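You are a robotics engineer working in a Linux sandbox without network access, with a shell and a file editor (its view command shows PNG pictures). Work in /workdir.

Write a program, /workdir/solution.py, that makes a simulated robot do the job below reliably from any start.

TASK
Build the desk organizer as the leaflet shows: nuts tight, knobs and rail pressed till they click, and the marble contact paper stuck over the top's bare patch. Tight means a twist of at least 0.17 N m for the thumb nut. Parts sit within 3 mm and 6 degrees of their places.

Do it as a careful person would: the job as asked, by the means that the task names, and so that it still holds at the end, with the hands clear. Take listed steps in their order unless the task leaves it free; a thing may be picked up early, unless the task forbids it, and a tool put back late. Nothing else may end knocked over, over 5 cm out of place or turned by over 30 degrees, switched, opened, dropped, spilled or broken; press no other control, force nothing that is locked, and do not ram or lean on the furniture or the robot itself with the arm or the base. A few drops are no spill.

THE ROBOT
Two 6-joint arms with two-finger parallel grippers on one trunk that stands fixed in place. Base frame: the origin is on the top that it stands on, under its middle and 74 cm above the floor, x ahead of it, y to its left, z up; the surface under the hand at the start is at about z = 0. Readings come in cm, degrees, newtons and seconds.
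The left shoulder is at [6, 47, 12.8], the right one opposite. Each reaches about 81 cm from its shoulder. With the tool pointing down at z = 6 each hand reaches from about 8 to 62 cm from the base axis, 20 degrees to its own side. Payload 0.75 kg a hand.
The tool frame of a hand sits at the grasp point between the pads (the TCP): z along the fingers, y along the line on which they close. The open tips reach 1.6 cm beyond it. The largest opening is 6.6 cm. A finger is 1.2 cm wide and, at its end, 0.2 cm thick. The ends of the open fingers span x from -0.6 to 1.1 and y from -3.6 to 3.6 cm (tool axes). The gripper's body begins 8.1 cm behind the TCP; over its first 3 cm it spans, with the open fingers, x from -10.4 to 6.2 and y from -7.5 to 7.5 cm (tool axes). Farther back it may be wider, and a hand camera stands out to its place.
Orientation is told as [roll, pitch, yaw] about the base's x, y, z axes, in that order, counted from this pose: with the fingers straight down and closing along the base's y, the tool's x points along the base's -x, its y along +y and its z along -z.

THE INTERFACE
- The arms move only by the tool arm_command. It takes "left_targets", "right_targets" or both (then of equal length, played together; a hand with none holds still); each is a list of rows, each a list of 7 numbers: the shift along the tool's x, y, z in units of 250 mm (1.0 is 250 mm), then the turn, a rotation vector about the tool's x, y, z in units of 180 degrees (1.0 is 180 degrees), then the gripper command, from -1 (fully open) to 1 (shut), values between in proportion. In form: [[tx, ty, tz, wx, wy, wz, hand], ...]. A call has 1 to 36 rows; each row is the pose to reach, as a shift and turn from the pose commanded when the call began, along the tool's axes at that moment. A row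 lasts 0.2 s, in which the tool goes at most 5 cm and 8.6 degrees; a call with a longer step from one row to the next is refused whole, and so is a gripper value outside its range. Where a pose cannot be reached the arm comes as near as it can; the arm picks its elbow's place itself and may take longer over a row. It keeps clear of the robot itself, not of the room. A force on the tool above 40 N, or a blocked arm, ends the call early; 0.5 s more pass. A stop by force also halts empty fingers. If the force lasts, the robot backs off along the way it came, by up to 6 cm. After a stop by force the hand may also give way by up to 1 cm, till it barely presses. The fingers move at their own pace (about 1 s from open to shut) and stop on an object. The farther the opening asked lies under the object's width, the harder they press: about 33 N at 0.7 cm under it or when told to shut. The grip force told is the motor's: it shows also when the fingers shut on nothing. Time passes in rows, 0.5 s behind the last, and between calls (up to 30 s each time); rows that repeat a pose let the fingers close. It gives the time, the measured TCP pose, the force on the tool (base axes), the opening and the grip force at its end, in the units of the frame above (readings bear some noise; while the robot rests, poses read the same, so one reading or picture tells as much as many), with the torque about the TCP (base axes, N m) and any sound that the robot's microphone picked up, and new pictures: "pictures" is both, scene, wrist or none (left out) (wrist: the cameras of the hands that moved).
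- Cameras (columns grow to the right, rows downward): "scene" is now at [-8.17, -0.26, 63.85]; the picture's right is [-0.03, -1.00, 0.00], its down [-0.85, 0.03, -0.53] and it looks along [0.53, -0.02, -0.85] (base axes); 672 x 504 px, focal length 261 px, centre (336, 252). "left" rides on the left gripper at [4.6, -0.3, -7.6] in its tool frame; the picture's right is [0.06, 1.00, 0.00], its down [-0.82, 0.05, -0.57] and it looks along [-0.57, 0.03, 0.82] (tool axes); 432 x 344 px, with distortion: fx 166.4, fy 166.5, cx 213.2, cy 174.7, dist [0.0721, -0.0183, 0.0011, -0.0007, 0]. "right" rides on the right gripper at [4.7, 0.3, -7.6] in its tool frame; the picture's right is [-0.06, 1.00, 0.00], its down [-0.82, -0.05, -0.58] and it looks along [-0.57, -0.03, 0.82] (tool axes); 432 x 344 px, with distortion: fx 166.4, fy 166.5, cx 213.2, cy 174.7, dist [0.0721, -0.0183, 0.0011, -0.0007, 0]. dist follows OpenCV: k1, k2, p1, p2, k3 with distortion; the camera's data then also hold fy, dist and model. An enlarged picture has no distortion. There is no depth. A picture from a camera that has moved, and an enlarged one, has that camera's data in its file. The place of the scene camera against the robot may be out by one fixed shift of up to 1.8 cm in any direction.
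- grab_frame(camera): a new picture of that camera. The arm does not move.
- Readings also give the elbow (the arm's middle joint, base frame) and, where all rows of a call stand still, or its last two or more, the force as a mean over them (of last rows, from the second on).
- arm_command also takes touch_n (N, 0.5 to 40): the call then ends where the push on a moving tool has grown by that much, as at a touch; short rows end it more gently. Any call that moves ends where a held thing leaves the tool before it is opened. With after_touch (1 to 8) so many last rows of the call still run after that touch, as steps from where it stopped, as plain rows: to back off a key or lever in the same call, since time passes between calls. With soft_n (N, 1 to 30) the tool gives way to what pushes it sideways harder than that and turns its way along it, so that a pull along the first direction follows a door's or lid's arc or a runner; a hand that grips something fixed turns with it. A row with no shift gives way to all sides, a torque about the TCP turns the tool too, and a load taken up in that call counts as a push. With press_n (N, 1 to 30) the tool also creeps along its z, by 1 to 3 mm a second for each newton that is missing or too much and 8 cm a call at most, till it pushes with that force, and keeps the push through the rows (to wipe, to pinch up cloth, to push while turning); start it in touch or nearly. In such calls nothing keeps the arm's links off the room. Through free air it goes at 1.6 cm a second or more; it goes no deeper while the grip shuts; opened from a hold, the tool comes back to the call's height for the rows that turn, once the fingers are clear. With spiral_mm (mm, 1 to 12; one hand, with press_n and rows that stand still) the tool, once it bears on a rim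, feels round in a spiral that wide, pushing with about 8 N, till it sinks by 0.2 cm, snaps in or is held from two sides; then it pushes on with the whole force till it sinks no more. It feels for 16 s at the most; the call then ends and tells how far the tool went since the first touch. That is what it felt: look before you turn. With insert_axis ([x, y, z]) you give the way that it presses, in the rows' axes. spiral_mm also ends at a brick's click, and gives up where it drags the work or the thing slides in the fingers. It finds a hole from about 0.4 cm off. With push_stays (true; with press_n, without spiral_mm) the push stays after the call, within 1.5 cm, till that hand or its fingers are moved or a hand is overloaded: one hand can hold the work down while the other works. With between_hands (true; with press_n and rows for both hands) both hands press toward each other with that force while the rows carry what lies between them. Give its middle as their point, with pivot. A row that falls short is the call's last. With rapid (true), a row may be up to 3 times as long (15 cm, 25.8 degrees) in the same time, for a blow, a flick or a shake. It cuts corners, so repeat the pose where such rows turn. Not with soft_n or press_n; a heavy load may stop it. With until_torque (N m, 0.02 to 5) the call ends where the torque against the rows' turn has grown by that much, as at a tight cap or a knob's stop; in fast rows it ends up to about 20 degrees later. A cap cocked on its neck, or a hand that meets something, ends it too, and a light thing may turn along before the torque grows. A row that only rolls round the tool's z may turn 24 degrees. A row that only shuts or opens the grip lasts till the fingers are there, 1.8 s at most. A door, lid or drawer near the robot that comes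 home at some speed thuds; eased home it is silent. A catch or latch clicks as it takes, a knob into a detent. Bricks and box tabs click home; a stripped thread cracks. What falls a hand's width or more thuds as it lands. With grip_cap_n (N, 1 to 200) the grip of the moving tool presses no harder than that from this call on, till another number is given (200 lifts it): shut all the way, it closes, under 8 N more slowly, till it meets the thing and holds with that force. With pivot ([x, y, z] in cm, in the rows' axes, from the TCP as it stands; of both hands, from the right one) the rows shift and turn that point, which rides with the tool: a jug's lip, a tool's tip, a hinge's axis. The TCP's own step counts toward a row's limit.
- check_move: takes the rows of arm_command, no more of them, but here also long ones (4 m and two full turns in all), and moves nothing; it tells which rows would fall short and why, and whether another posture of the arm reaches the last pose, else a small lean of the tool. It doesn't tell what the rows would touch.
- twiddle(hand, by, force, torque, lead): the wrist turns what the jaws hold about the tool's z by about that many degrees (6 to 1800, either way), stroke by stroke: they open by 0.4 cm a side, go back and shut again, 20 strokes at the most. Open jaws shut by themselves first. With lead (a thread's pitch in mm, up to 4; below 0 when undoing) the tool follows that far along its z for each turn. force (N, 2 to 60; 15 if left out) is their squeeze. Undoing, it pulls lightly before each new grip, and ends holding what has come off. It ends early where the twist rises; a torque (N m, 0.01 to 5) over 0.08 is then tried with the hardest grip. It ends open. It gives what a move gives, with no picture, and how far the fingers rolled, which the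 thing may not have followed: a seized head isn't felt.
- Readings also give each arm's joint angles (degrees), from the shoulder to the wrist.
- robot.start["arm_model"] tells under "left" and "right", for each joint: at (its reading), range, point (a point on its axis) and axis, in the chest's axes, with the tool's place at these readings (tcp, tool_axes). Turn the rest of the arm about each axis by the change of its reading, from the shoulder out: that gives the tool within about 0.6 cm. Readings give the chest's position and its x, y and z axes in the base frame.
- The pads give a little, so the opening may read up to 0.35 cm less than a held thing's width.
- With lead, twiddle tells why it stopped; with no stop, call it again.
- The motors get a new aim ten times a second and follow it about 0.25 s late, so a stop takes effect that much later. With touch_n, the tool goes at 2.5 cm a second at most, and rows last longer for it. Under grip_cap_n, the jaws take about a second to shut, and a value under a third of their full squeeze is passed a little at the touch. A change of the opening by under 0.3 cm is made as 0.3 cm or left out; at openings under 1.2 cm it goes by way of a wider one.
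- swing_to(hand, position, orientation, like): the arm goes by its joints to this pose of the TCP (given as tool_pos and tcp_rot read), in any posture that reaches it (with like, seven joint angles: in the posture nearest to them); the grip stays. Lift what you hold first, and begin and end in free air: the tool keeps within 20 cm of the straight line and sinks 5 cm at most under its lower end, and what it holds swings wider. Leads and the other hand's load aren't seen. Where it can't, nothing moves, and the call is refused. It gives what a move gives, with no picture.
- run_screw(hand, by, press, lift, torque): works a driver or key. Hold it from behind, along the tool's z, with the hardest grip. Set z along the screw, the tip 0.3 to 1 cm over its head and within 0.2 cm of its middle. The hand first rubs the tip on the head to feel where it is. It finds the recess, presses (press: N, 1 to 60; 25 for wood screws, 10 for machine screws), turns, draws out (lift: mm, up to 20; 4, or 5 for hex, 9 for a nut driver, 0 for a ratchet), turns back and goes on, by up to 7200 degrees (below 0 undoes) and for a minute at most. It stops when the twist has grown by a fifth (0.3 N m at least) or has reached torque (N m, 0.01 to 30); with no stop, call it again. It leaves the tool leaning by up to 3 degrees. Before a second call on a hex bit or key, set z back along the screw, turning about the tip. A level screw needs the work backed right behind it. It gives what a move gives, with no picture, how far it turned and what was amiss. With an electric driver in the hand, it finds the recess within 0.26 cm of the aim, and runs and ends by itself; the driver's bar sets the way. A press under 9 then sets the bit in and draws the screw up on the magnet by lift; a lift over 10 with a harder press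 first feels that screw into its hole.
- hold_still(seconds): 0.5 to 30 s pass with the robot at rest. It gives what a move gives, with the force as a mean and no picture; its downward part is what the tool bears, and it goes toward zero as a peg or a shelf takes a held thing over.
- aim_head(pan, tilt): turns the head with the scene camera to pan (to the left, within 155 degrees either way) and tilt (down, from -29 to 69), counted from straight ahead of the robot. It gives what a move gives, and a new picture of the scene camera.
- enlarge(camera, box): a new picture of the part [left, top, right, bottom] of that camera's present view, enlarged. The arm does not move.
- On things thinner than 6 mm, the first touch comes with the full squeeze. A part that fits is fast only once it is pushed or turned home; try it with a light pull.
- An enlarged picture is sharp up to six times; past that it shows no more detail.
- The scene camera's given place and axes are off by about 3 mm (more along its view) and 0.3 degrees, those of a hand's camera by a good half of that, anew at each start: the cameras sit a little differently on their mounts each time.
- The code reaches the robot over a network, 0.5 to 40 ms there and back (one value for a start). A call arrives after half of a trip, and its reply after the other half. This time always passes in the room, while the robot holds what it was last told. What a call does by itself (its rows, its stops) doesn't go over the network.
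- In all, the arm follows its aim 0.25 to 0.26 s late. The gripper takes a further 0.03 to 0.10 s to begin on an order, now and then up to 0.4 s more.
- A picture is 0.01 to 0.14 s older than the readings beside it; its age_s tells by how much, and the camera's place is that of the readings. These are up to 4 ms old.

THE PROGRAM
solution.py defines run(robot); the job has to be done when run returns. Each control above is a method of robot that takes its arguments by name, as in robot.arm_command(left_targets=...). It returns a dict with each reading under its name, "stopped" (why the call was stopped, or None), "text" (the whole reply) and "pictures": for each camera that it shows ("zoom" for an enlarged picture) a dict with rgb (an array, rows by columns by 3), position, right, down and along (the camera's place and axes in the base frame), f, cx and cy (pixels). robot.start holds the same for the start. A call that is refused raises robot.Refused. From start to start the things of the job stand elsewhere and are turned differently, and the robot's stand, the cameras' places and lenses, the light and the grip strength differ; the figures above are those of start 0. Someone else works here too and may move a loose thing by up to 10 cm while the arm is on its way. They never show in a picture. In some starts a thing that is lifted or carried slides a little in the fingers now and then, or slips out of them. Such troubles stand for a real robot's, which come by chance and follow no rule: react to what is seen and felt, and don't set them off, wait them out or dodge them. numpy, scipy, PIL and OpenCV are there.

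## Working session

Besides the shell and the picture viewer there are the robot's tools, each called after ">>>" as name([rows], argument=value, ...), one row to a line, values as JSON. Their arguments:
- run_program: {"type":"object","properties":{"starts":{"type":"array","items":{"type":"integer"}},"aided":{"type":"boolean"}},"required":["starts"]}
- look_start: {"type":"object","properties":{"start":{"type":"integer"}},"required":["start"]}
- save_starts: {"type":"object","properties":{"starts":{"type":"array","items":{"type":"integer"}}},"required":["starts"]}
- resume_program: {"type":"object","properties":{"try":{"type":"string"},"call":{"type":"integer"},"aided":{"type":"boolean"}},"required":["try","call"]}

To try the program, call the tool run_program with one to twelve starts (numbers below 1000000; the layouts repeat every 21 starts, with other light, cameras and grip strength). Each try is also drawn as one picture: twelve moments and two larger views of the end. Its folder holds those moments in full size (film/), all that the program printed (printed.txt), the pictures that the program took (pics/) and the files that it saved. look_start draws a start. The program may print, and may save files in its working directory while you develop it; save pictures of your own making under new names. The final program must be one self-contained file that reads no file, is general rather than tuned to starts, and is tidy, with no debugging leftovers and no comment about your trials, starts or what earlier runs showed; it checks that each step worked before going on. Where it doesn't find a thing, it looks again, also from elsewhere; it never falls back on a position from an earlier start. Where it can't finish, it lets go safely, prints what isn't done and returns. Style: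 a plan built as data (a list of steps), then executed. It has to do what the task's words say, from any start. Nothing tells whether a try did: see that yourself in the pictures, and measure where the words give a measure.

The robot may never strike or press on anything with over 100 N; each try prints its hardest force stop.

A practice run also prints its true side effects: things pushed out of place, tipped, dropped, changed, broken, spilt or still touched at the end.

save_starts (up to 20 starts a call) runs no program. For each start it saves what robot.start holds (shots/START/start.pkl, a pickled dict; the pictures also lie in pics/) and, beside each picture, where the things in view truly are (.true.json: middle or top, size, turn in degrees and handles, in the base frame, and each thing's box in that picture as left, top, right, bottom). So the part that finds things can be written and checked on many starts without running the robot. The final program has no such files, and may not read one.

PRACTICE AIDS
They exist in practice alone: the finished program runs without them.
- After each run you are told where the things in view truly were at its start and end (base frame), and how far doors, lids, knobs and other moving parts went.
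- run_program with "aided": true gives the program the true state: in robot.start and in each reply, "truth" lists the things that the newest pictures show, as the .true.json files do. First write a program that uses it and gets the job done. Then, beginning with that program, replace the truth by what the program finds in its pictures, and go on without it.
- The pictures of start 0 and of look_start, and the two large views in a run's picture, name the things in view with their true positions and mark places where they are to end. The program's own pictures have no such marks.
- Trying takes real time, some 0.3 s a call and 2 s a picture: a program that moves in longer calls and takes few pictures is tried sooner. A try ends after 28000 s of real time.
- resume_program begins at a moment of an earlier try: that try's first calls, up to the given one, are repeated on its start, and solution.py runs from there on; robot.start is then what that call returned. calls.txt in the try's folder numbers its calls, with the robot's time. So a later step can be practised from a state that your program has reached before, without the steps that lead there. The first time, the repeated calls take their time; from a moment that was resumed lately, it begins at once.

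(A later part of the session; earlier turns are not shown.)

```bash
cd /workdir && cat src/c_parts.py src/d_arm.py
```

```text
from b_vision import *


# ----------------------------------------------------------------------------
# The kit: colours, shapes, and where the leaflet puts each part.
# The base's x runs towards the cups, its y towards the back.
# ----------------------------------------------------------------------------

def ramp(value, low, high):
    return np.clip((value - low) / (high - low), 0, 1)


def green(log):
    return ramp(np.minimum(log[..., 1] - log[..., 0], 1.3 * (log[..., 1] - log[..., 2])), 0.04, 0.12)


COLOURS = {"upright": green}

ROUND = ("nut", "knob", "tall cup", "short cup")
PANELS = ("upright", "back", "top")
DECK = 1.6
SLOT_DEPTH = 0.6
MIDDLE = -3.4
STUD_X = 10.2
STUD_TOP = 8.4
ROOF = DECK - SLOT_DEPTH + 5.6 + 0.8
RAIL_Y = 4.6
PATCH_Y = -1.0
PEG = 0.7


def make_base():
    shape = Shape(0.5).box(np.array([0, 0, DECK - 0.6]), [31, 12, 1.2])
    for k in (-1, 0, 1):
        shape.rectangle(shift(MIDDLE + 8 * k, -0.4, DECK), 0.88, 9.48)
    shape.rectangle(shift(MIDDLE, 4.9, DECK), 16.88, 0.47)
    for k in (-1, 1):
        shape.circle(shift(12.5, 2.9 * k, DECK), 2.25)
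        x = MIDDLE + STUD_X * k
        shape.rod([x, 0, DECK + 0.3], [x, 0, STUD_TOP], 0.25).solid([x, 0, STUD_TOP / 2], [0.35, 0.35, STUD_TOP])
    return shape


def make_top():
    shape = Shape(0.5).box(np.zeros(3), [22.8, 11.6, 0.8]).rectangle(shift(0, PATCH_Y, 0.4), 15.0, 6.8)
    for k in (-1, 1):
        shape.circle(shift(STUD_X * k, 0, 0.4), 0.38).circle(shift(7 * k, RAIL_Y, 0.4), 0.34)
    return shape


def make_drawer():
    """x across, y towards the open side, z out of the front."""
    shape = Shape(0.35).box(np.array([0, 0, 4.4]), [7, 4.7, 0.9]).box(np.array([0, -0.2, -0.45]), [7, 4.3, 8.8])
    return shape.circle(shift(z=4.85), 0.34).rectangle(frame([0, 1.95, -0.25], EY, EZ), 6.2, 8.4)


def lathe(shape, profile, x=0.0):
    """Adds round pieces (bottom, top, radius) on an upright axis."""
    for low, high, radius in profile:
        shape.rod([x, 0, low], [x, 0, high], radius)
        shape.circle(shift(x, 0, high), radius, rim=True).circle(shift(x, 0, low) @ TOOL_DOWN, radius, rim=True)
        for yaw in (0, 45, 90, 135):
            shape.boxes.append((flat_pose(x, 0, yaw, (low + high) / 2),
                                np.array([0.92 * radius, 0.38 * radius, (high - low) / 2])))
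    return shape


def make_cup(height):
    return lathe(Shape(0.3), [(0, height, 2.2)]).circle(shift(z=height), 1.9)


def make_rail():
    shape = Shape(0.2).rod([-6.2, 0, 3.8], [6.2, 0, 3.8], 0.3).solid([0, 0, 3.8], [14, 0.42, 0.42])
    for x in (-7, 7):
        shape.rod([x, 0, 0.9], [x, 0, 3.1], 0.3).solid([x, 0, 2.3], [0.42, 0.42, 3])
        lathe(shape, [(0.05, PEG, 0.29), (PEG, 0.9, 0.55)], x)
    return shape


def make_fingers():
    shape = Shape(0.12)
    for s in (-1, 1):
        low, high = (-0.1, 3.307 * s, 1.6), (0.815, 3.307 * s, 1.6)
        shape.line(low, high, -s * EY, EZ).line(low, (-1.3, 3.63 * s, -1.5), -s * EY, np.array([-0.9, 0, 0.4]))
        shape.line((0.815, 3.507 * s, 1.6), (1.206, 4.6 * s, -0.5), EX, np.array([0, 0.8 * s, 0.6]))
    return shape


SHAPES = {
    "base": make_base(),
    "upright": Shape(0.3).box(np.zeros(3), [9.4, 0.8, 5.6]),
    "back": Shape(0.3).box(np.zeros(3), [16.8, 0.4, 5.6]),
    "top": make_top(),
    "nut": lathe(Shape(0.15), [(0, 1.1, 0.79), (1.12, 2.06, 1.23)]),
    "paper": Shape(0.4).rectangle(np.eye(4), 15.6, 7.4).solid([0, 0, -0.03], [15.6, 7.4, 0.06]),
    "rail": make_rail(),
    "drawer": make_drawer(),
    "knob": lathe(Shape(0.12), [(0.05, PEG, 0.29), (PEG, 0.9, 0.65), (1.72, 2.54, 0.88)]).rod([0, 0, 1.1], [0, 0, 1.7], 0.4),
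    "tall cup": make_cup(9.0),
    "short cup": make_cup(4.5),
    "rack": Shape(0.6).box(np.array([0, -6.8, 1.15]), [22.8, 17.2, 2.3]),
    "stand": Shape(0.5).box(np.array([0, 0, 3.0]), [16.8, 5.6, 6.0]),
    "block": Shape(0.5).box(np.array([0, 0, 0.9]), [17.0, 7.0, 1.8]),
}
FINGERS = make_fingers()


@dataclass(eq=False)
class Part:
    """A thing on the desk. It lies at pose, or sits at seat on the base, or is held at grasp in a hand."""
    kind: str
    pose: np.ndarray
    seat: np.ndarray = None
    grasp: np.ndarray = None

    @property
    def shape(self):
        return SHAPES[self.kind]

    def corners(self, place=None):
        return apply(self.pose if place is None else place, self.shape.rows[::3, 0])
from c_parts import *


# ----------------------------------------------------------------------------
# One arm: its calibration, its bulk, and moves that make up for sag and friction.
# ----------------------------------------------------------------------------

OPEN = 6.6
PAD = np.array([0.3, 0.0, 0.8])
TIP = np.array([0.35, 0.0, 1.6])
CORNERS = np.array(list(itertools.product((-1, 1), repeat=3)), float)
# A finger in sections: z, x from, x to, and its inner and outer face counted from the pad.
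FINGER = np.array([[1.6, -0.2, 0.85, 0.0, 0.25], [0.6, -0.6, 1.1, 0.0, 0.6], [-1.5, -1.3, 1.5, 0.2, 1.5],
                   [-4.5, -2.6, 2.5, 0.4, 2.6], [-6.5, -3.4, 2.9, 0.4, 2.9], [-8.1, -2.6, 2.4, 0.4, 2.9]])
# The rest of the hand, as boxes from corner to corner: slide, camera, camera mount and wrist.
HAND_BOXES = np.array([[[-2.8, -7.5, -11.3], [3.0, 7.5, -8.1]], [[3.0, -1.4, -9.8], [6.2, 1.4, -7.2]],
                       [[-10.4, -2.6, -15.5], [-2.8, 2.6, -10.0]], [[-3.0, -2.8, -23.0], [2.8, 2.8, -11.3]]])


class Trouble(Exception):
    """A step did not go as meant."""


def grid_points(low, high, spacing):
    """Points on the surface of a box."""
    lines = [np.linspace(a, b, int(np.ceil((b - a) / spacing)) + 1) for a, b in zip(low, high)]
    points = np.array(list(itertools.product(*lines)))
    return points[((points == low) | (points == high)).any(axis=1)]


def finger_points(opening, side, levels=FINGER[:, 0]):
    low, high, inner, outer = (np.interp(-levels, -FINGER[:, 0], FINGER[:, k]) for k in range(1, 5))
    return np.concatenate([np.column_stack([x, side * (opening / 2 + y), levels])
                           for x in (low, (low + high) / 2, high) for y in (inner, outer)])


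HAND_POINTS = np.concatenate([grid_points(low, high, 1.9) for low, high in HAND_BOXES])


def hand_points(opening):
    """Points all over the hand, and the room that each of them needs."""
    levels = np.array([1.6, 1.1, 0.6, 0.0, -0.7, -1.5, -2.4, -3.4, -4.5, -5.5, -6.5])
    fingers = np.concatenate([finger_points(opening, side, levels) for side in (-1, 1)])
    return np.concatenate([fingers, HAND_POINTS]), np.append(0.025 * (1.6 - fingers[:, 2]), [0.8] * len(HAND_POINTS))


def beam(a, b, half_width):
    """The box around a link from a to b."""
    return frame((a + b) / 2, b - a, np.cross(EZ, b - a) + 1e-6), np.array([half_width, half_width, norm(b - a) / 2])


def tolerance(axis, across, along, angle):
    """Weights for errors in a pose: one for so many cm across or along an axis, or for so many degrees."""
    weights = np.diag([1 / across] * 3 + [1 / angle] * 3)
    weights[:3, :3] += np.outer(axis, axis) * (1 / along - 1 / across)
    return weights


class Arm:
    # Unknowns of the calibration: joint offsets, shift and tilt of the arm's foot, pose of its camera.
    SPREAD = np.array([1.2, 0.6, 0.5, 3.5, 2.5, 2.5, 0.25, 0.25, 0.25, 0.1, 0.1, 0.17, 0.17, 0.25, 0.17, 0.17, 0.17])
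    # Degrees by which each joint trails its command: through friction, and per newton metre of weight.
    BAND = np.array([0.2, 0.55, 0.3, 0.08, 0.06, 0.27])
    GIVE = np.array([0.35, 0.16, 0.16, 0.7, 0.45, 1.0])
    REST = np.array([-20.0, -25.0, 92.0, 0.0, 110.0, 0.0])

    def __init__(self, robot, name):
        self.robot, self.name = robot, name
        start = robot.start
        self.kin = Kinematics(start["arm_model"][name], np.array(start["chest position"]))
        self.errors = np.zeros(len(self.SPREAD))
        self.held = None
        self.heard = ""
        self.read(start)
        self.mount = inv(self.kin.forward(self.q)) @ camera_pose(start["pictures"][name])
        self.opening = OPEN
        self.forget_aim()

    # -- where it is --

    def read(self, reply):
        axes = Rotation.from_euler("xyz", reply[self.name + "_tcp_rot"], degrees=True).as_matrix()
        self.q = np.array(reply[self.name + "_joint angles"], float)[Kinematics.JOINTS]
        finer = self.kin.nearest(pose(reply[self.name + "_tool_pos"], axes) @ TOOL_DOWN, self.q)
        if finer is not None and np.abs(finer - self.q).max() < 3:
            self.q = finer
        self.width = reply[self.name + "_grip_width"]
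        self.heard += " ".join(line for line in reply["text"].splitlines() if "click" in line or "thud" in line)
        self.tool = self.tool_at(self.q)
        if self.held:
            self.held.pose = self.tool @ self.held.grasp

    def foot(self, errors):
        return twist(np.append(errors[6:11], 0))

    def tool_at(self, q, errors=None):
        errors = self.errors if errors is None else errors
        return self.foot(errors) @ self.kin.forward(q + errors[:6])

    def camera_in_hand(self, errors=None):
        return self.mount @ twist((self.errors if errors is None else errors)[11:])

    def postures(self, T, margin=5.0):
        found = [q - self.errors[:6] for q in self.kin.postures(inv(self.foot(self.errors)) @ T, margin)]
        return [q for q in found if q[2] > 22 and self.kin.slack(q) > margin / 2]

    def solve(self, T, near):
        """The joint angles for a pose close to the posture near, or None."""
        found = [q for q in self.postures(T, 1.0) if np.abs(q - near).max() < 100]
        return min(found, key=lambda q: norm(q - near), default=None)

    def follow(self, poses, q):
        """Joint angles along straight lines through the poses, or None where they cannot be reached."""
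        path, last = [], self.tool_at(q)
        for T in poses:
            distance, angle = gap(last, T)
            count = int(max(distance / 2.5, angle / 8)) + 1
            for k in range(count):
                q = self.solve(blend(last, T, (k + 1) / count), q)
                if q is None:
                    return None
                path.append(q)
            last = T
        return path

    def links(self, q):
        _, points, _ = self.kin.chain(q + self.errors[:6])
        return [beam(points[1], points[2], 4.5), beam(points[2], points[3], 3.6)]

    def boxes(self):
        """The boxes that the arm fills now."""
        reach = self.width / 2 + 2.5
        corners = [*HAND_BOXES, [[-2.6, -reach, -8.1], [2.5, reach, -1.5]],
                   [[-1, 1.3 - reach, -1.5], [1.3, reach - 1.3, 1.6]]]
        return [(self.tool @ pose(np.mean(c, axis=0)), np.ptp(c, axis=0) / 2) for c in corners] + self.links(self.q)

    # -- moving --

    def sag(self, q):
        tool, points, axes = self.kin.chain(q)
        centres = np.array([(points[1] + 2 * points[2]) / 3, 0.4 * points[2] + 0.6 * points[3],
                            points[3] + 9 * tool[:3, 2]])
        weights = np.array([7.8, 7.2, 7.4]) * (np.arange(6)[:, None] <= [1, 2, 4])
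        levers = (weights[..., None] * (centres - points[:, None])).sum(axis=1) / 100
        return -self.GIVE * (axes[:, 0] * levers[:, 1] - axes[:, 1] * levers[:, 0])

    def forget_aim(self):
        """After a call that chose its own way, the last command is taken to be where the arm rests."""
        self.goal, self.side, self.bias = self.q.copy(), np.zeros(6), np.zeros(6)
        self.aim = self.kin.forward(self.q - self.sag(self.q))
        self.aim_known = False

    def send(self, aims, **options):
        """One call with these commanded poses as its rows."""
        grip = float(np.clip(1 - 2 * self.opening / OPEN, -1, 1))
        rows = [(twist_of(inv(self.aim) @ T) / [25, 25, 25, 180, 180, 180]).tolist() + [grip] for T in aims]
        reply = self.robot.arm_command(**{self.name + "_targets": rows}, **options)
        self.aim = aims[-1]
        self.read(reply)
        if reply["stopped"] or "press_n" in options:
            self.forget_aim()
        if "now the measured one" in (reply["stopped"] or ""):
            self.aim = self.kin.forward(self.q)
        return reply

    def play(self, path, speed=22.0, rest=0, exact=False, **options):
        """Runs through a list of joint angles at speed cm/s at most."""
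        aims, place = [], self.kin.forward(self.goal)
        path, lengths = np.array([self.goal, *path]), [0.0]
        for before, q in zip(path, path[1:]):
            last, place = place, self.kin.forward(q)
            distance, angle = gap(last, place)
            lengths.append(lengths[-1] + max(distance / (0.2 * speed), angle / 7.5, np.abs(q - before).max() / 10, 1e-6))
            lengths[-1] = np.ceil(lengths[-1]) if exact else lengths[-1]
        for length in np.linspace(0, lengths[-1], int(np.ceil(lengths[-1])) + 1)[1:]:
            q = np.array([np.interp(length, lengths, column) for column in path.T])
            self.side = np.clip(self.side + (q - self.goal) / 0.03, -1, 1)
            self.bias *= np.exp(-np.abs(q - self.goal).max() / 30)
            self.goal = q
            last, aim = aims[-1] if aims else self.aim, self.kin.forward(q - self.sag(q) + self.BAND * self.side + self.bias)
            distance, angle = gap(last, aim)
            count = int(max(distance / 4.9, angle / 8.5)) + 1
            aims += [blend(last, aim, (k + 1) / count) for k in range(count)]
        aims += aims[-1:] * rest
        for first in range(0, len(aims), 36):
            reply = self.send(aims[first:first + 36], **options)
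            if reply["stopped"] and not options:
                raise Trouble(f"the {self.name} arm was stopped: {reply['stopped']}")
            if reply["stopped"]:
                break
        return reply

    def swing(self, q):
        aim = self.kin.forward(q - self.sag(q))
        angles = Rotation.from_matrix((aim @ TOOL_DOWN)[:3, :3]).as_euler("xyz", degrees=True)
        self.read(self.robot.swing_to(hand=self.name, position=aim[:3, 3].tolist(), orientation=angles.tolist(),
                                      like=np.insert(q, 2, 0).tolist()))
        self.forget_aim()
        self.goal, self.aim, self.aim_known = q.copy(), aim, True

    def move(self, *poses, speed=10.0, **options):
        """Goes in straight lines through the poses."""
        path = self.follow(poses, self.goal)
        if path is None:
            raise Trouble(f"the {self.name} arm does not reach that far")
        return self.play(path, speed, exact=True, **options)

    def levers(self, point):
        """Shift of a point of the tool, and turn of the tool, for a degree at each joint."""
        jacobian = self.kin.jacobian(self.q + self.errors[:6])
        jacobian[:3] += np.radians(np.cross(jacobian[3:].T, self.tool[:3, :3] @ point)).T
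        return jacobian

    def surest_step(self, change, point, weights):
        """The joint step for a small change of pose that leaves the least to the joints' friction."""
        choices, levers, wanted = [], weights @ self.levers(point), weights @ change
        for moved in itertools.product((0, 1), (0, 1), (0, 1), (1,), (1,), (0, 1)):
            effect = levers * moved
            step = np.linalg.solve(effect.T @ effect + 0.3 * np.eye(6), effect.T @ wanted)
            doubt = (0.03 + 0.3 * self.BAND * (step * self.side < 0)) * norm(effect, axis=0)
            choices.append((norm(wanted - effect @ step) ** 2 + doubt @ doubt, step))
        return min(choices, key=lambda choice: choice[0])[1]

    def settle(self, T, point, weights, tries=4):
        """Nudges the arm till a point of the tool is where the pose T puts it."""
        for _ in range(tries):
            miss = np.concatenate([apply(T, point) - apply(self.tool, point), rotvec_of(T @ inv(self.tool))])
            self.bias = np.clip(self.bias + self.goal - self.q, -1.5, 1.5)
            self.goal = self.q.copy()
            if np.abs(weights @ miss).max() < 1:
                return
            self.play([self.q + self.surest_step(miss, point, weights)], rest=1)

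    def nudge(self, point, changes, weights):
        """Shifts a point of the tool and turns the tool by a few small amounts, all counted from the present goal."""
        steps = [self.surest_step(np.resize(np.append(change, [0] * 3), 6), point, weights) for change in changes]
        self.play([self.goal + step for step in steps], speed=2, exact=True)

    def push(self, point, force, rows=4):
        """Winds up the joints so that a point of the tool pushes with this force; the next move ends it."""
        wind = self.GIVE * (force @ self.levers(point)[:3]) / np.radians(100)
        aim = self.kin.forward(self.q - self.sag(self.q) + self.bias + wind + self.BAND * np.clip(10 * wind, -1, 1))
        self.goal = self.q.copy()
        return self.send([blend(self.aim, aim, (k + 1) / rows) for k in range(rows)])

    def grip(self, opening, **options):
        self.opening = opening
        self.send([self.aim] * 2, **options)
        return self.width
```

```bash
cd /workdir && cat src/e_shop.py src/f_plan.py
```

```text
from d_arm import *


# ----------------------------------------------------------------------------
# The desk as the program knows it: cameras, calibration, parts, and free ways between them.
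# ----------------------------------------------------------------------------

def distances(points, boxes, radii=0.0):
    """For each box, how far the nearest of the points is outside it."""
    places, halves = np.array([b[0] for b in boxes]), np.array([b[1] for b in boxes])
    over = np.abs((points - places[:, None, :3, 3]) @ places[:, :3, :3]) - halves[:, None]
    return (norm(np.maximum(over, 0), axis=2) + np.minimum(over.max(axis=2), 0) - radii).min(axis=1)


def on_desk(x):
    return np.array([x[0], x[1], 0, 0, 0, x[2]])


def nudged(T, six):
    """A pose shifted and turned about its own origin, in the desk's axes."""
    return pose(T[:3, 3] + six[:3], rotation(six[3:]) @ T[:3, :3])


class Desk:
    SCENE_SPREAD = np.array([1.1, 1.1, 1.1, 0.3, 0.3, 0.3])

    def __init__(self, robot):
        self.robot = robot
        self.left, self.right = self.arms = Arm(robot, "left"), Arm(robot, "right")
        self.parts = []
        self.base = None
        self.scene = robot.start["pictures"]["scene"]
        self.scene_errors = np.zeros(6)
        self.lenses = {arm.name: robot.start["pictures"][arm.name] for arm in self.arms}
        self.whites = {name: np.ones(3) for name in ("scene", "left", "right")}

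    def other(self, arm):
        return self.right if arm is self.left else self.left

    def of_kind(self, *kinds):
        return [part for part in self.parts if part.kind in kinds]

    def set_base(self, place):
        self.base.pose = place
        for part in self.parts:
            if part.seat is not None:
                part.pose = place @ part.seat

    # -- pictures --

    def scene_pose(self, errors=None):
        return nudged(camera_pose(self.scene), self.scene_errors if errors is None else errors)

    def look(self, points, arm=None, border=1.0):
        """An enlarged picture of these points, from a hand's camera or else from the scene camera."""
        name, lens = (arm.name, self.lenses[arm.name]) if arm else ("scene", self.scene)
        camera = arm.tool @ arm.camera_in_hand() if arm else self.scene_pose()
        size = np.array(lens["rgb"].shape[1::-1], float)
        seen = apply(inv(camera), points)
        depth = np.maximum(seen[:, 2:], 2.0)
        low, high = (np.clip([lens["cx"], lens["cy"]] + lens["f"] * (seen[:, :2] + edge) / depth, 0, size)
                     for edge in (-border, border))
        low, high = low.min(axis=0), high.max(axis=0)
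        half = size / 2 * max(((high - low) / size).max(), 1 / 7)
        middle = np.clip((low + high) / 2, half, size - half)
        box = np.concatenate([middle - half, middle + half]).round().astype(int).tolist()
        view = View(self.robot.enlarge(camera=name, box=box)["pictures"]["zoom"], camera, self.whites[name])
        self.mask_arms(view, arm)
        return view

    def mask_arms(self, view, owner):
        view.masked = np.zeros(view.rgb.shape[:2], np.uint8)
        for arm in self.arms:
            levels = FINGER[:4 if arm is owner else None, 0]
            pieces = [apply(arm.tool, finger_points(arm.width, side, levels)) for side in (-1, 1)]
            if arm is not owner:
                boxes = arm.boxes()
                pieces += [apply(place, CORNERS * half) for place, half in boxes[:4] + boxes[6:]]
            for piece in pieces:
                seen = apply(inv(view.pose), piece)
                if seen[:, 2].min() > 1:
                    cv2.fillConvexPoly(view.masked, cv2.convexHull(view.pixels(seen).astype(np.int32)), 1)
        view.masked = cv2.dilate(view.masked, np.ones((7, 7), np.uint8))

    def blocks(self, *but, margin=0.1):
        return [box for part in self.parts if part not in but for box in part.shape.blocks(part.pose, margin)]

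    def measure(self, views, doubts):
        """Corrects the poses of parts (part: by how many cm it may be out). Tells how much of each outline was found."""
        RECORD(self, views, doubts)
        places, spread, groups = [], [], []
        x = np.zeros(6 * (len(doubts) + len(views)))
        for k, (part, doubt) in enumerate(doubts.items()):
            own, holder = slice(6 * k, 6 * k + 6), self.holder(part)
            swing = min(np.degrees(1.3 * doubt / np.ptp(part.shape.rows[:, 0], axis=0).max()), 25)
            if holder:
                pad = holder.tool @ pose(PAD)
                places.append(lambda x, own=own, pad=pad, rest=inv(pad) @ part.pose: pad @ twist(x[own]) @ rest)
                spread += [doubt / 2, 0.05, doubt / 2, 0.7, swing, 0.7]
                spans = {6 * k: doubt, 6 * k + 2: doubt, 6 * k + 4: swing}
            else:
                places.append(lambda x, own=own, before=part.pose: nudged(before, x[own]))
                loose = [doubt / 2, 3, 3] if part.seat is not None else [0.05, 1, 1] if part.kind in PANELS else [0.02] * 3
                spread += [doubt, doubt, *loose, 0.01 if part.kind in ROUND else swing]
                spans = {6 * k: doubt, 6 * k + 1: doubt} | ({} if part.kind in ROUND else {6 * k + 5: swing})
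            groups.append([Sighting(view, part.shape, places[-1], lambda x, n=n, view=view: view.pose @ twist(x[n:n + 6]),
                                    self.blocks(part), COLOURS.get(part.kind), [*range(6 * k, 6 * k + 6), *range(n, n + 6)])
                           for n, view in zip(itertools.count(6 * len(doubts), 6), views)])
            if doubt > 0.3:
                x = scan(groups[-1], x, spans, doubt)
        for view in views:
            spread += [0.01] * 3 + [0.03] * 3 if view is views[0] else [0.07] * 3 + [0.15] * 3
        x, _ = fit(sum(groups, []), spread, (0.4, 0.2, 0.1), x)
        SHOW(sum(groups, []), x)
        supports = [sum(s.support * s.count for s in group) / (sum(s.count for s in group) + 3) for group in groups]
        for k, (part, place, support) in enumerate(zip(doubts, places, supports)):
            note('  measure', part.kind, support, [s.count for s in groups[k]], x[6 * k:6 * k + 6])
            if support > 0.55:
                self.put(part, place(x))
        return supports

    def holder(self, part):
        return next((arm for arm in self.arms if arm.held is part), None)

    def put(self, part, place):
        """Notes that a part is at this pose."""
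        part.pose = place
        if part is self.base:
            self.set_base(place)
        elif part.seat is not None:
            part.seat = inv(self.base.pose) @ place
        elif self.holder(part):
            part.grasp = inv(self.holder(part).tool) @ place

    # -- calibration --

    def camera_for(self, numbers, arm, q):
        if arm is None:
            return self.scene_pose(numbers[34:40])
        errors = numbers[:17] if arm is self.left else numbers[17:34]
        return arm.camera_in_hand(errors) if q is None else arm.tool_at(q, errors) @ arm.camera_in_hand(errors)

    def adjust(self, records, base):
        """Fits the errors of both arms and all cameras to what the cameras saw of the base and the fingers."""
        spread = np.concatenate([Arm.SPREAD, Arm.SPREAD, self.SCENE_SPREAD, [3, 3, 3]])
        numbers = np.concatenate([self.left.errors, self.right.errors, self.scene_errors,
                                  (self.base.pose - base)[:2, 3], [wrap(yaw_of(self.base.pose) - yaw_of(base))]])

        def miss(record, numbers):
            arm, q, seen, weight = record
            place = np.eye(4) if arm and q is None else nudged(base, on_desk(numbers[40:]))
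            return weight @ twist_of(inv(place @ seen) @ self.camera_for(numbers, arm, q))

        for round_ in range(3):
            information, pull = np.diag(spread ** -2.0), -numbers / spread ** 2
            for record in records:
                now, jacobian = miss(record, numbers), np.zeros((6, len(numbers)))
                own = {self.left: range(17), self.right: range(17, 34), None: range(34, 40)}[record[0]]
                for k in [*own, 40, 41, 42]:
                    jacobian[:, k] = (miss(record, numbers + 1e-2 * np.eye(len(numbers))[k]) - now) / 1e-2
                trust = 1 / (1 + now @ now / 12) if round_ or record is not records[-1] else 1
                information += trust * jacobian.T @ jacobian
                pull -= trust * jacobian.T @ now
            numbers = numbers + np.linalg.solve(information, pull)
        self.left.errors, self.right.errors, self.scene_errors = numbers[:17], numbers[17:34], numbers[34:40]
        for arm in self.arms:
            arm.tool = arm.tool_at(arm.q)
        self.set_base(nudged(base, on_desk(numbers[40:])))
        return [float(norm(miss(record, numbers))) for record in records]

    def locate_camera(self, view, shape, place, spread, reach, blocks=()):
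        """The camera's pose against a shape that it sees, a weight for errors in it, and the fit's support."""
        sighting = Sighting(view, shape, lambda x: place, lambda x: view.pose @ twist(x), list(blocks))
        swivel = np.degrees(reach / norm((place - view.pose)[:3, 3]))
        sighting.colour = green if shape is self.base.shape else None
        x = scan([sighting], np.zeros(6), {3: swivel, 4: swivel, 5: swivel}, reach)
        sighting.colour = None
        x, information = fit([sighting], spread, np.geomspace(reach / 2, 0.05, 6), x)
        floor = np.diag(np.square([0.02, 0.02, 0.02, 0.06, 0.06, 0.1]))
        weight = np.linalg.cholesky(np.linalg.inv(np.linalg.inv(information + 1e-3 * np.eye(6)) + floor)).T
        return inv(place) @ view.pose @ twist(x), weight, sighting.support

    def viewpoints(self, arm):
        """Postures from which the hand's camera sees the base, as unlike each other as can be."""
        found = []
        for heading, tilt, spin, distance in itertools.product(range(0, 360, 45), (12, 32, 50), (0, 90, 180, 270), (13, 20)):
            T = turn(EZ, heading) @ turn(EY, tilt) @ turn(EZ, spin) @ TOOL_DOWN
            T = pose(apply(self.base.pose, [0, 0, DECK]), T) @ shift(-1, 0, -distance)
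            found += [q for q in arm.postures(T, 12) if 25 < q[4] and abs(q[3]) < 60 and abs(q[5]) < 110
                      and T[2, 3] > 11 and self.room(arm, [q]) > 3.5]
        scale = np.array([2, 1.5, 1, 1.5, 1.2, 0.5])
        chosen = [min(found, key=lambda q: norm((q - arm.q) * scale))]
        while len(chosen) < 6:
            chosen.append(max(found, key=lambda q: min(norm((q - c) * scale) for c in chosen)))
        tour = chosen[:1]
        for _ in range(5):
            tour.append(min((c for c in chosen if not any(c is t for t in tour)), key=lambda c: np.abs(c - tour[-1]).max()))
        return tour

    def calibrate(self):
        base, shape = self.base.pose, self.base.shape
        before = self.scene_pose()
        view = self.look(self.base.corners())
        records = [(None, None, *self.locate_camera(view, shape, base, [3] * 6, 2.0, self.blocks(self.base))[:2])]
        for arm in self.arms:
            for q in self.viewpoints(arm):
                self.travel(arm, q, rest=2)
                known = sum(record[0] is arm for record in records)
                if known == 0:
                    view = self.look(apply(arm.tool, FINGERS.rows[:, 0]), arm, 0.3)
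                    view.pose, view.masked = arm.camera_in_hand(), None
                    records.append((arm, None, *self.locate_camera(view, FINGERS, np.eye(4), Arm.SPREAD[11:], 0.4)[:2]))
                view = self.look(self.base.corners(), arm, 1.5)
                seen, weight, support = self.locate_camera(view, shape, self.base.pose, [1.5] * 3 + [5] * 3,
                                                           3.5 if known < 4 else 1.5, self.blocks(self.base))
                if support > 0.7:
                    records.append((arm, arm.q, seen, weight))
                    misses = self.adjust(records, base)
                    note('cal', arm.name, round(support, 2), np.round(misses, 1))
            self.travel(arm, Arm.REST)
        for part in self.parts:
            if part is not self.base:
                eye, ray = self.scene_pose()[:3, 3], (self.scene_pose() @ inv(before))[:3, :3] @ (part.pose - before)[:3, 3]
                part.pose = pose(eye + ray * (part.pose[2, 3] - eye[2]) / ray[2], part.pose)
        note('errors', self.left.errors, self.right.errors, self.scene_errors)

    def watch(self, arm, points, side, clear=3.0):
        """Brings a hand's camera to where it sees these points, if it can be from along the line side."""
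        middle = points.mean(axis=0)
        distance = np.clip(2 * norm(points - middle, axis=1).max(), 23, 28)
        blocks = self.other(arm).boxes() + self.blocks(self.other(arm).held, margin=-0.1)
        options = []
        for heading, rise in itertools.product(range(0, 360, 20), (25, 40, 55)):
            outward = (turn(EZ, heading) @ turn(EY, -rise))[:3, 0]
            cost = 4 * behind_boxes(points, middle + distance * outward, blocks).mean() - 3 * abs(outward @ side)
            for flip, far in itertools.product((1, -1), (1.0, 1.3)):
                camera = frame(middle + far * distance * outward, -outward, flip * np.cross(outward, EZ))
                T = camera @ turn(EY, 12) @ pose(-arm.mount[:3, 3])
                options += [(cost + far + abs(q[3]) / 90 + (q[4] < 15), q) for q in arm.postures(T, 8)]
        for _, q in sorted(options, key=lambda option: option[0])[:60]:
            if self.room(arm, [q], OPEN) > clear:
                self.travel(arm, q, OPEN, rest=1)
                return True
        return False

    # -- free ways --

    def fixtures(self):
        """The robot's own feet and the pole of its head."""
        feet = [(pose(arm.kin.shoulder * [1, 1, 0]), half) for arm in self.arms
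                for half in (np.array([11.0, 11.0, 2.0]), np.array([7.5, 7.5, 16.0]))]
        return feet + [(np.eye(4), np.array([2.5, 2.5, 70.0])), (np.eye(4), np.array([5.5, 5.5, 4.0]))]

    def obstacles(self, arm, but=(), partner=True):
        """The boxes that an arm has to keep off."""
        return self.fixtures() + (self.other(arm).boxes() if partner else []) + self.blocks(arm.held, *but, margin=0.0)

    def room(self, arm, path, opening=None, load=None, but=(), partner=True):
        """The least distance of the hand, its load and the forearm from anything, along a path of joint angles."""
        local, radii = hand_points(arm.width if opening is None else opening)
        if load is not None:
            local, radii = np.concatenate([local, load]), np.append(radii, np.zeros(len(load)))
        radii, least = np.append(radii, [3.8] * 12), 5.0
        boxes = self.obstacles(arm, but, partner)
        for q in path:
            tool, elbow = arm.tool_at(q), arm.kin.chain(q)[1][2]
            spine = np.concatenate([np.linspace(elbow, apply(tool, [0, 0, -20]), 12), apply(tool, [[0, 0, -11], [0, 0, -3]])])
            points = np.concatenate([apply(tool, local), spine[:12]])
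            spans = [4] * 12 + [12, 8 if load is None else 4 + norm(load, axis=1).max()]
            near = [box for box, apart in zip(boxes, distances(spine, boxes, spans)) if apart < least]
            least = min(least, (points[:, 2] - radii).min(), *(distances(points, near, radii) if near else ()))
        return least

    def travel(self, arm, q, opening=None, rest=0):
        """Takes the arm to a posture by its joints, over whatever is in between."""
        if not arm.aim_known:
            try:
                arm.swing(arm.q)
            except self.robot.Refused:
                pass
        if opening is not None:
            arm.opening = opening
        widest = max(arm.width, arm.opening)
        load = arm.held.corners(arm.held.grasp) if arm.held else None
        start = arm.goal
        count = int(max(np.abs(q - start).max() / 6, gap(arm.tool, arm.tool_at(q))[0] / 2.5)) + 1
        shares = np.linspace(0, 1, count + 1)[:, None]
        straight = start + shares * (q - start)
        ends = [min(self.room(arm, [end], widest, load), 3.0) - 0.3 for end in (start, q)]
        places = np.array([arm.tool_at(p)[:3, 3] for p in straight])
        wanted = np.minimum(2.7, np.minimum(ends[0] + 0.2 * norm(places - places[0], axis=1),
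                                            ends[1] + 0.2 * norm(places - places[-1], axis=1)))
        raises = np.zeros(count + 1)
        for k in range(1, count):
            while self.room(arm, [straight[k] - raises[k] * np.eye(6)[1]], widest, load) < wanted[k]:
                raises[k] += 3
                if raises[k] > 45:
                    raise Trouble(f"the {arm.name} arm finds no free way")
        steps = np.abs(np.arange(count + 1) - np.arange(count + 1)[:, None])
        raises = (raises - 2.5 * np.maximum(steps - 1, 0)).max(axis=1)
        arm.play([*(straight - raises[:, None] * np.eye(6)[1]), q], rest=rest)
        if np.abs(arm.q - q).max() > 6:
            note('posture missed', arm.q, q)
            arm.swing(q)


def SHOW(*_):
    pass


RECORD = SHOW


def note(*words):
    print(*(np.round(w, 2) if isinstance(w, (np.ndarray, float)) else w for w in words))
from e_shop import *


# ----------------------------------------------------------------------------
# Ways to hold each part, and the choice among them.
# ----------------------------------------------------------------------------

@dataclass(eq=False)
class Hold:
    tool: np.ndarray
    width: float
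    opening: float
    cost: float


def fan(point, inward, closing, width, play, leans, cost=0.0):
    """Holds with the pads at a point of a part, leaning about the line on which they close."""
    return [Hold(frame(point, rotation(lean * closing) @ inward, side * closing) @ pose(-PAD), width,
                 min(width + play, OPEN), cost + (lean / 45) ** 2) for lean in leans for side in (-1, 1)]


def spins(count):
    return [turn(EZ, 360 * k / count) for k in range(count)]


LEANS = range(-60, 61, 15)
HOLDS = {
    "upright": [h for x in (-2.5, 0, 2.5) for h in fan([x, 0, 1.5], -EZ, EY, 0.8, 1.4, LEANS, 0.5 * abs(x))],
    "back": [h for x in (-4, 0, 4) for h in fan([x, 0, 1.8], -EZ, EY, 0.4, 0.9, LEANS, 0.1 * abs(x))],
    "top": [h for x in (-4, 0, 4) for h in fan([x, 4.6, 0], -EY, EZ, 0.8, 0.8, LEANS, 0.1 * abs(x))],
    "paper": [Hold(shift(x, -2.8) @ turn(EZ, yaw) @ turn(EX, -18) @ hold.tool, 0.4, 1.4, 0.1 * abs(x) + (yaw / 60) ** 2)
              for x in (-5, 0, 5) for yaw in LEANS for hold in fan([0, 0, 0], EY, EZ, 0, 0, [0])],
    "base": [h for k in (-1, 1) for spin in spins(12)[:6] for h in fan([MIDDLE + k * STUD_X, 0, 3.2], -EZ, spin[:3, 1], 0.5, 2.0, [0], 0.5 - k / 2)],
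    "nut": [Hold(frame([0, 0, 2.2], -EZ, EY), 2.5, 4.0, 0.0)] + fan([0, 0, 1.55], -EZ, EY, 2.5, 1.5, (15, 30, 45, 60), 0.5),
    "knob": fan([0, 0, 2.15], -EZ, EY, 1.8, 1.5, range(0, 61, 15)),
    "rail": [h for x in (-4, 0, 4) for h in fan([x, 0, 3.8], -EZ, EY, 0.6, 1.6, LEANS, 0.2 * abs(x))],
    "tall cup": fan([0, 0, 7.6], -EZ, EY, 4.4, 1.2, range(0, 61, 15)),
    "short cup": fan([0, 0, 3.3], -EZ, EY, 4.4, 1.2, range(0, 61, 15)),
    "drawer": fan([0, 0, 4.2], -EZ, EY, 4.7, 1.8, LEANS)
    + [h for x in (-3.3, 3.3) for h in fan([x, 0.6, 1.0], -EY, EX, 0.4, 1.4, (20, 30, 40))],
}
ALIKE = {"upright": spins(2), "back": spins(2), "rail": spins(2), "nut": spins(24), "knob": spins(24),
         "tall cup": spins(24), "short cup": spins(24)}


@dataclass(eq=False)
class Stop:
    """An arm with a part at the place where it takes or leaves it. The part comes or goes by way."""
    arm: Arm
    hold: Hold
    place: np.ndarray
    way: np.ndarray
    q: np.ndarray
    cost: float

    @property
    def tool(self):
        return self.place @ self.hold.tool


def strain(arm, q):
    """How awkward a posture is: near a limit, stretched out, with a straight or twisted wrist."""
    return float(ramp(arm.kin.slack(q), 25, 0) + 1.5 * ramp(q[2], 50, 20) + 2 * ramp(abs(q[4]), 25, 5)
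                 + (q[3] / 130) ** 2 + (q[5] / 250) ** 2 + 0.5 * (q[4] < 0))


def best_stop(desk, arm, part, hold, places, way, limit=9.0):
    """The easiest way for an arm to have a part in this hold at one of the places, or None."""
    options = [(strain(arm, q), q, place @ spin) for place in places for spin in ALIKE.get(part.kind, spins(1))
               for q in arm.postures(place @ spin @ hold.tool)]
    best = None
    for cost, q, place in sorted(options, key=lambda option: option[0]):
        if cost >= limit:
            break
        T = place @ hold.tool
        path = [q] + [arm.solve(near, q) for near in (pose(way) @ T, T @ shift(z=-4), pose(way / 2) @ T)]
        if any(p is None or np.abs(p - q).max() > 50 for p in path):
            continue
        room = desk.room(arm, path[:1], hold.opening, but=[part], partner=False)
        if room > 0.1:
            room = min(room, desk.room(arm, path[1:], hold.opening, but=[part], partner=False))
        cost += 2 * ramp(room, 0.9, 0.1)
        if room > 0.1 and cost < limit:
            best, limit = Stop(arm, hold, place, way, q, cost), cost - 0.1
    return best


def best_leg(desk, part, start, end, limit=9.0):
    """The easiest pair of stops that takes a part from start to end, each given as (places, way)."""
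    best = None
    for hold in sorted(HOLDS[part.kind], key=lambda hold: hold.cost):
        for arm in desk.arms:
            leave = best_stop(desk, arm, part, hold, *end, limit - hold.cost)
            take = leave and best_stop(desk, arm, part, hold, *start, limit - hold.cost - leave.cost)
            if take:
                best, limit = (take, leave), hold.cost + take.cost + leave.cost - 0.1
    return best
```

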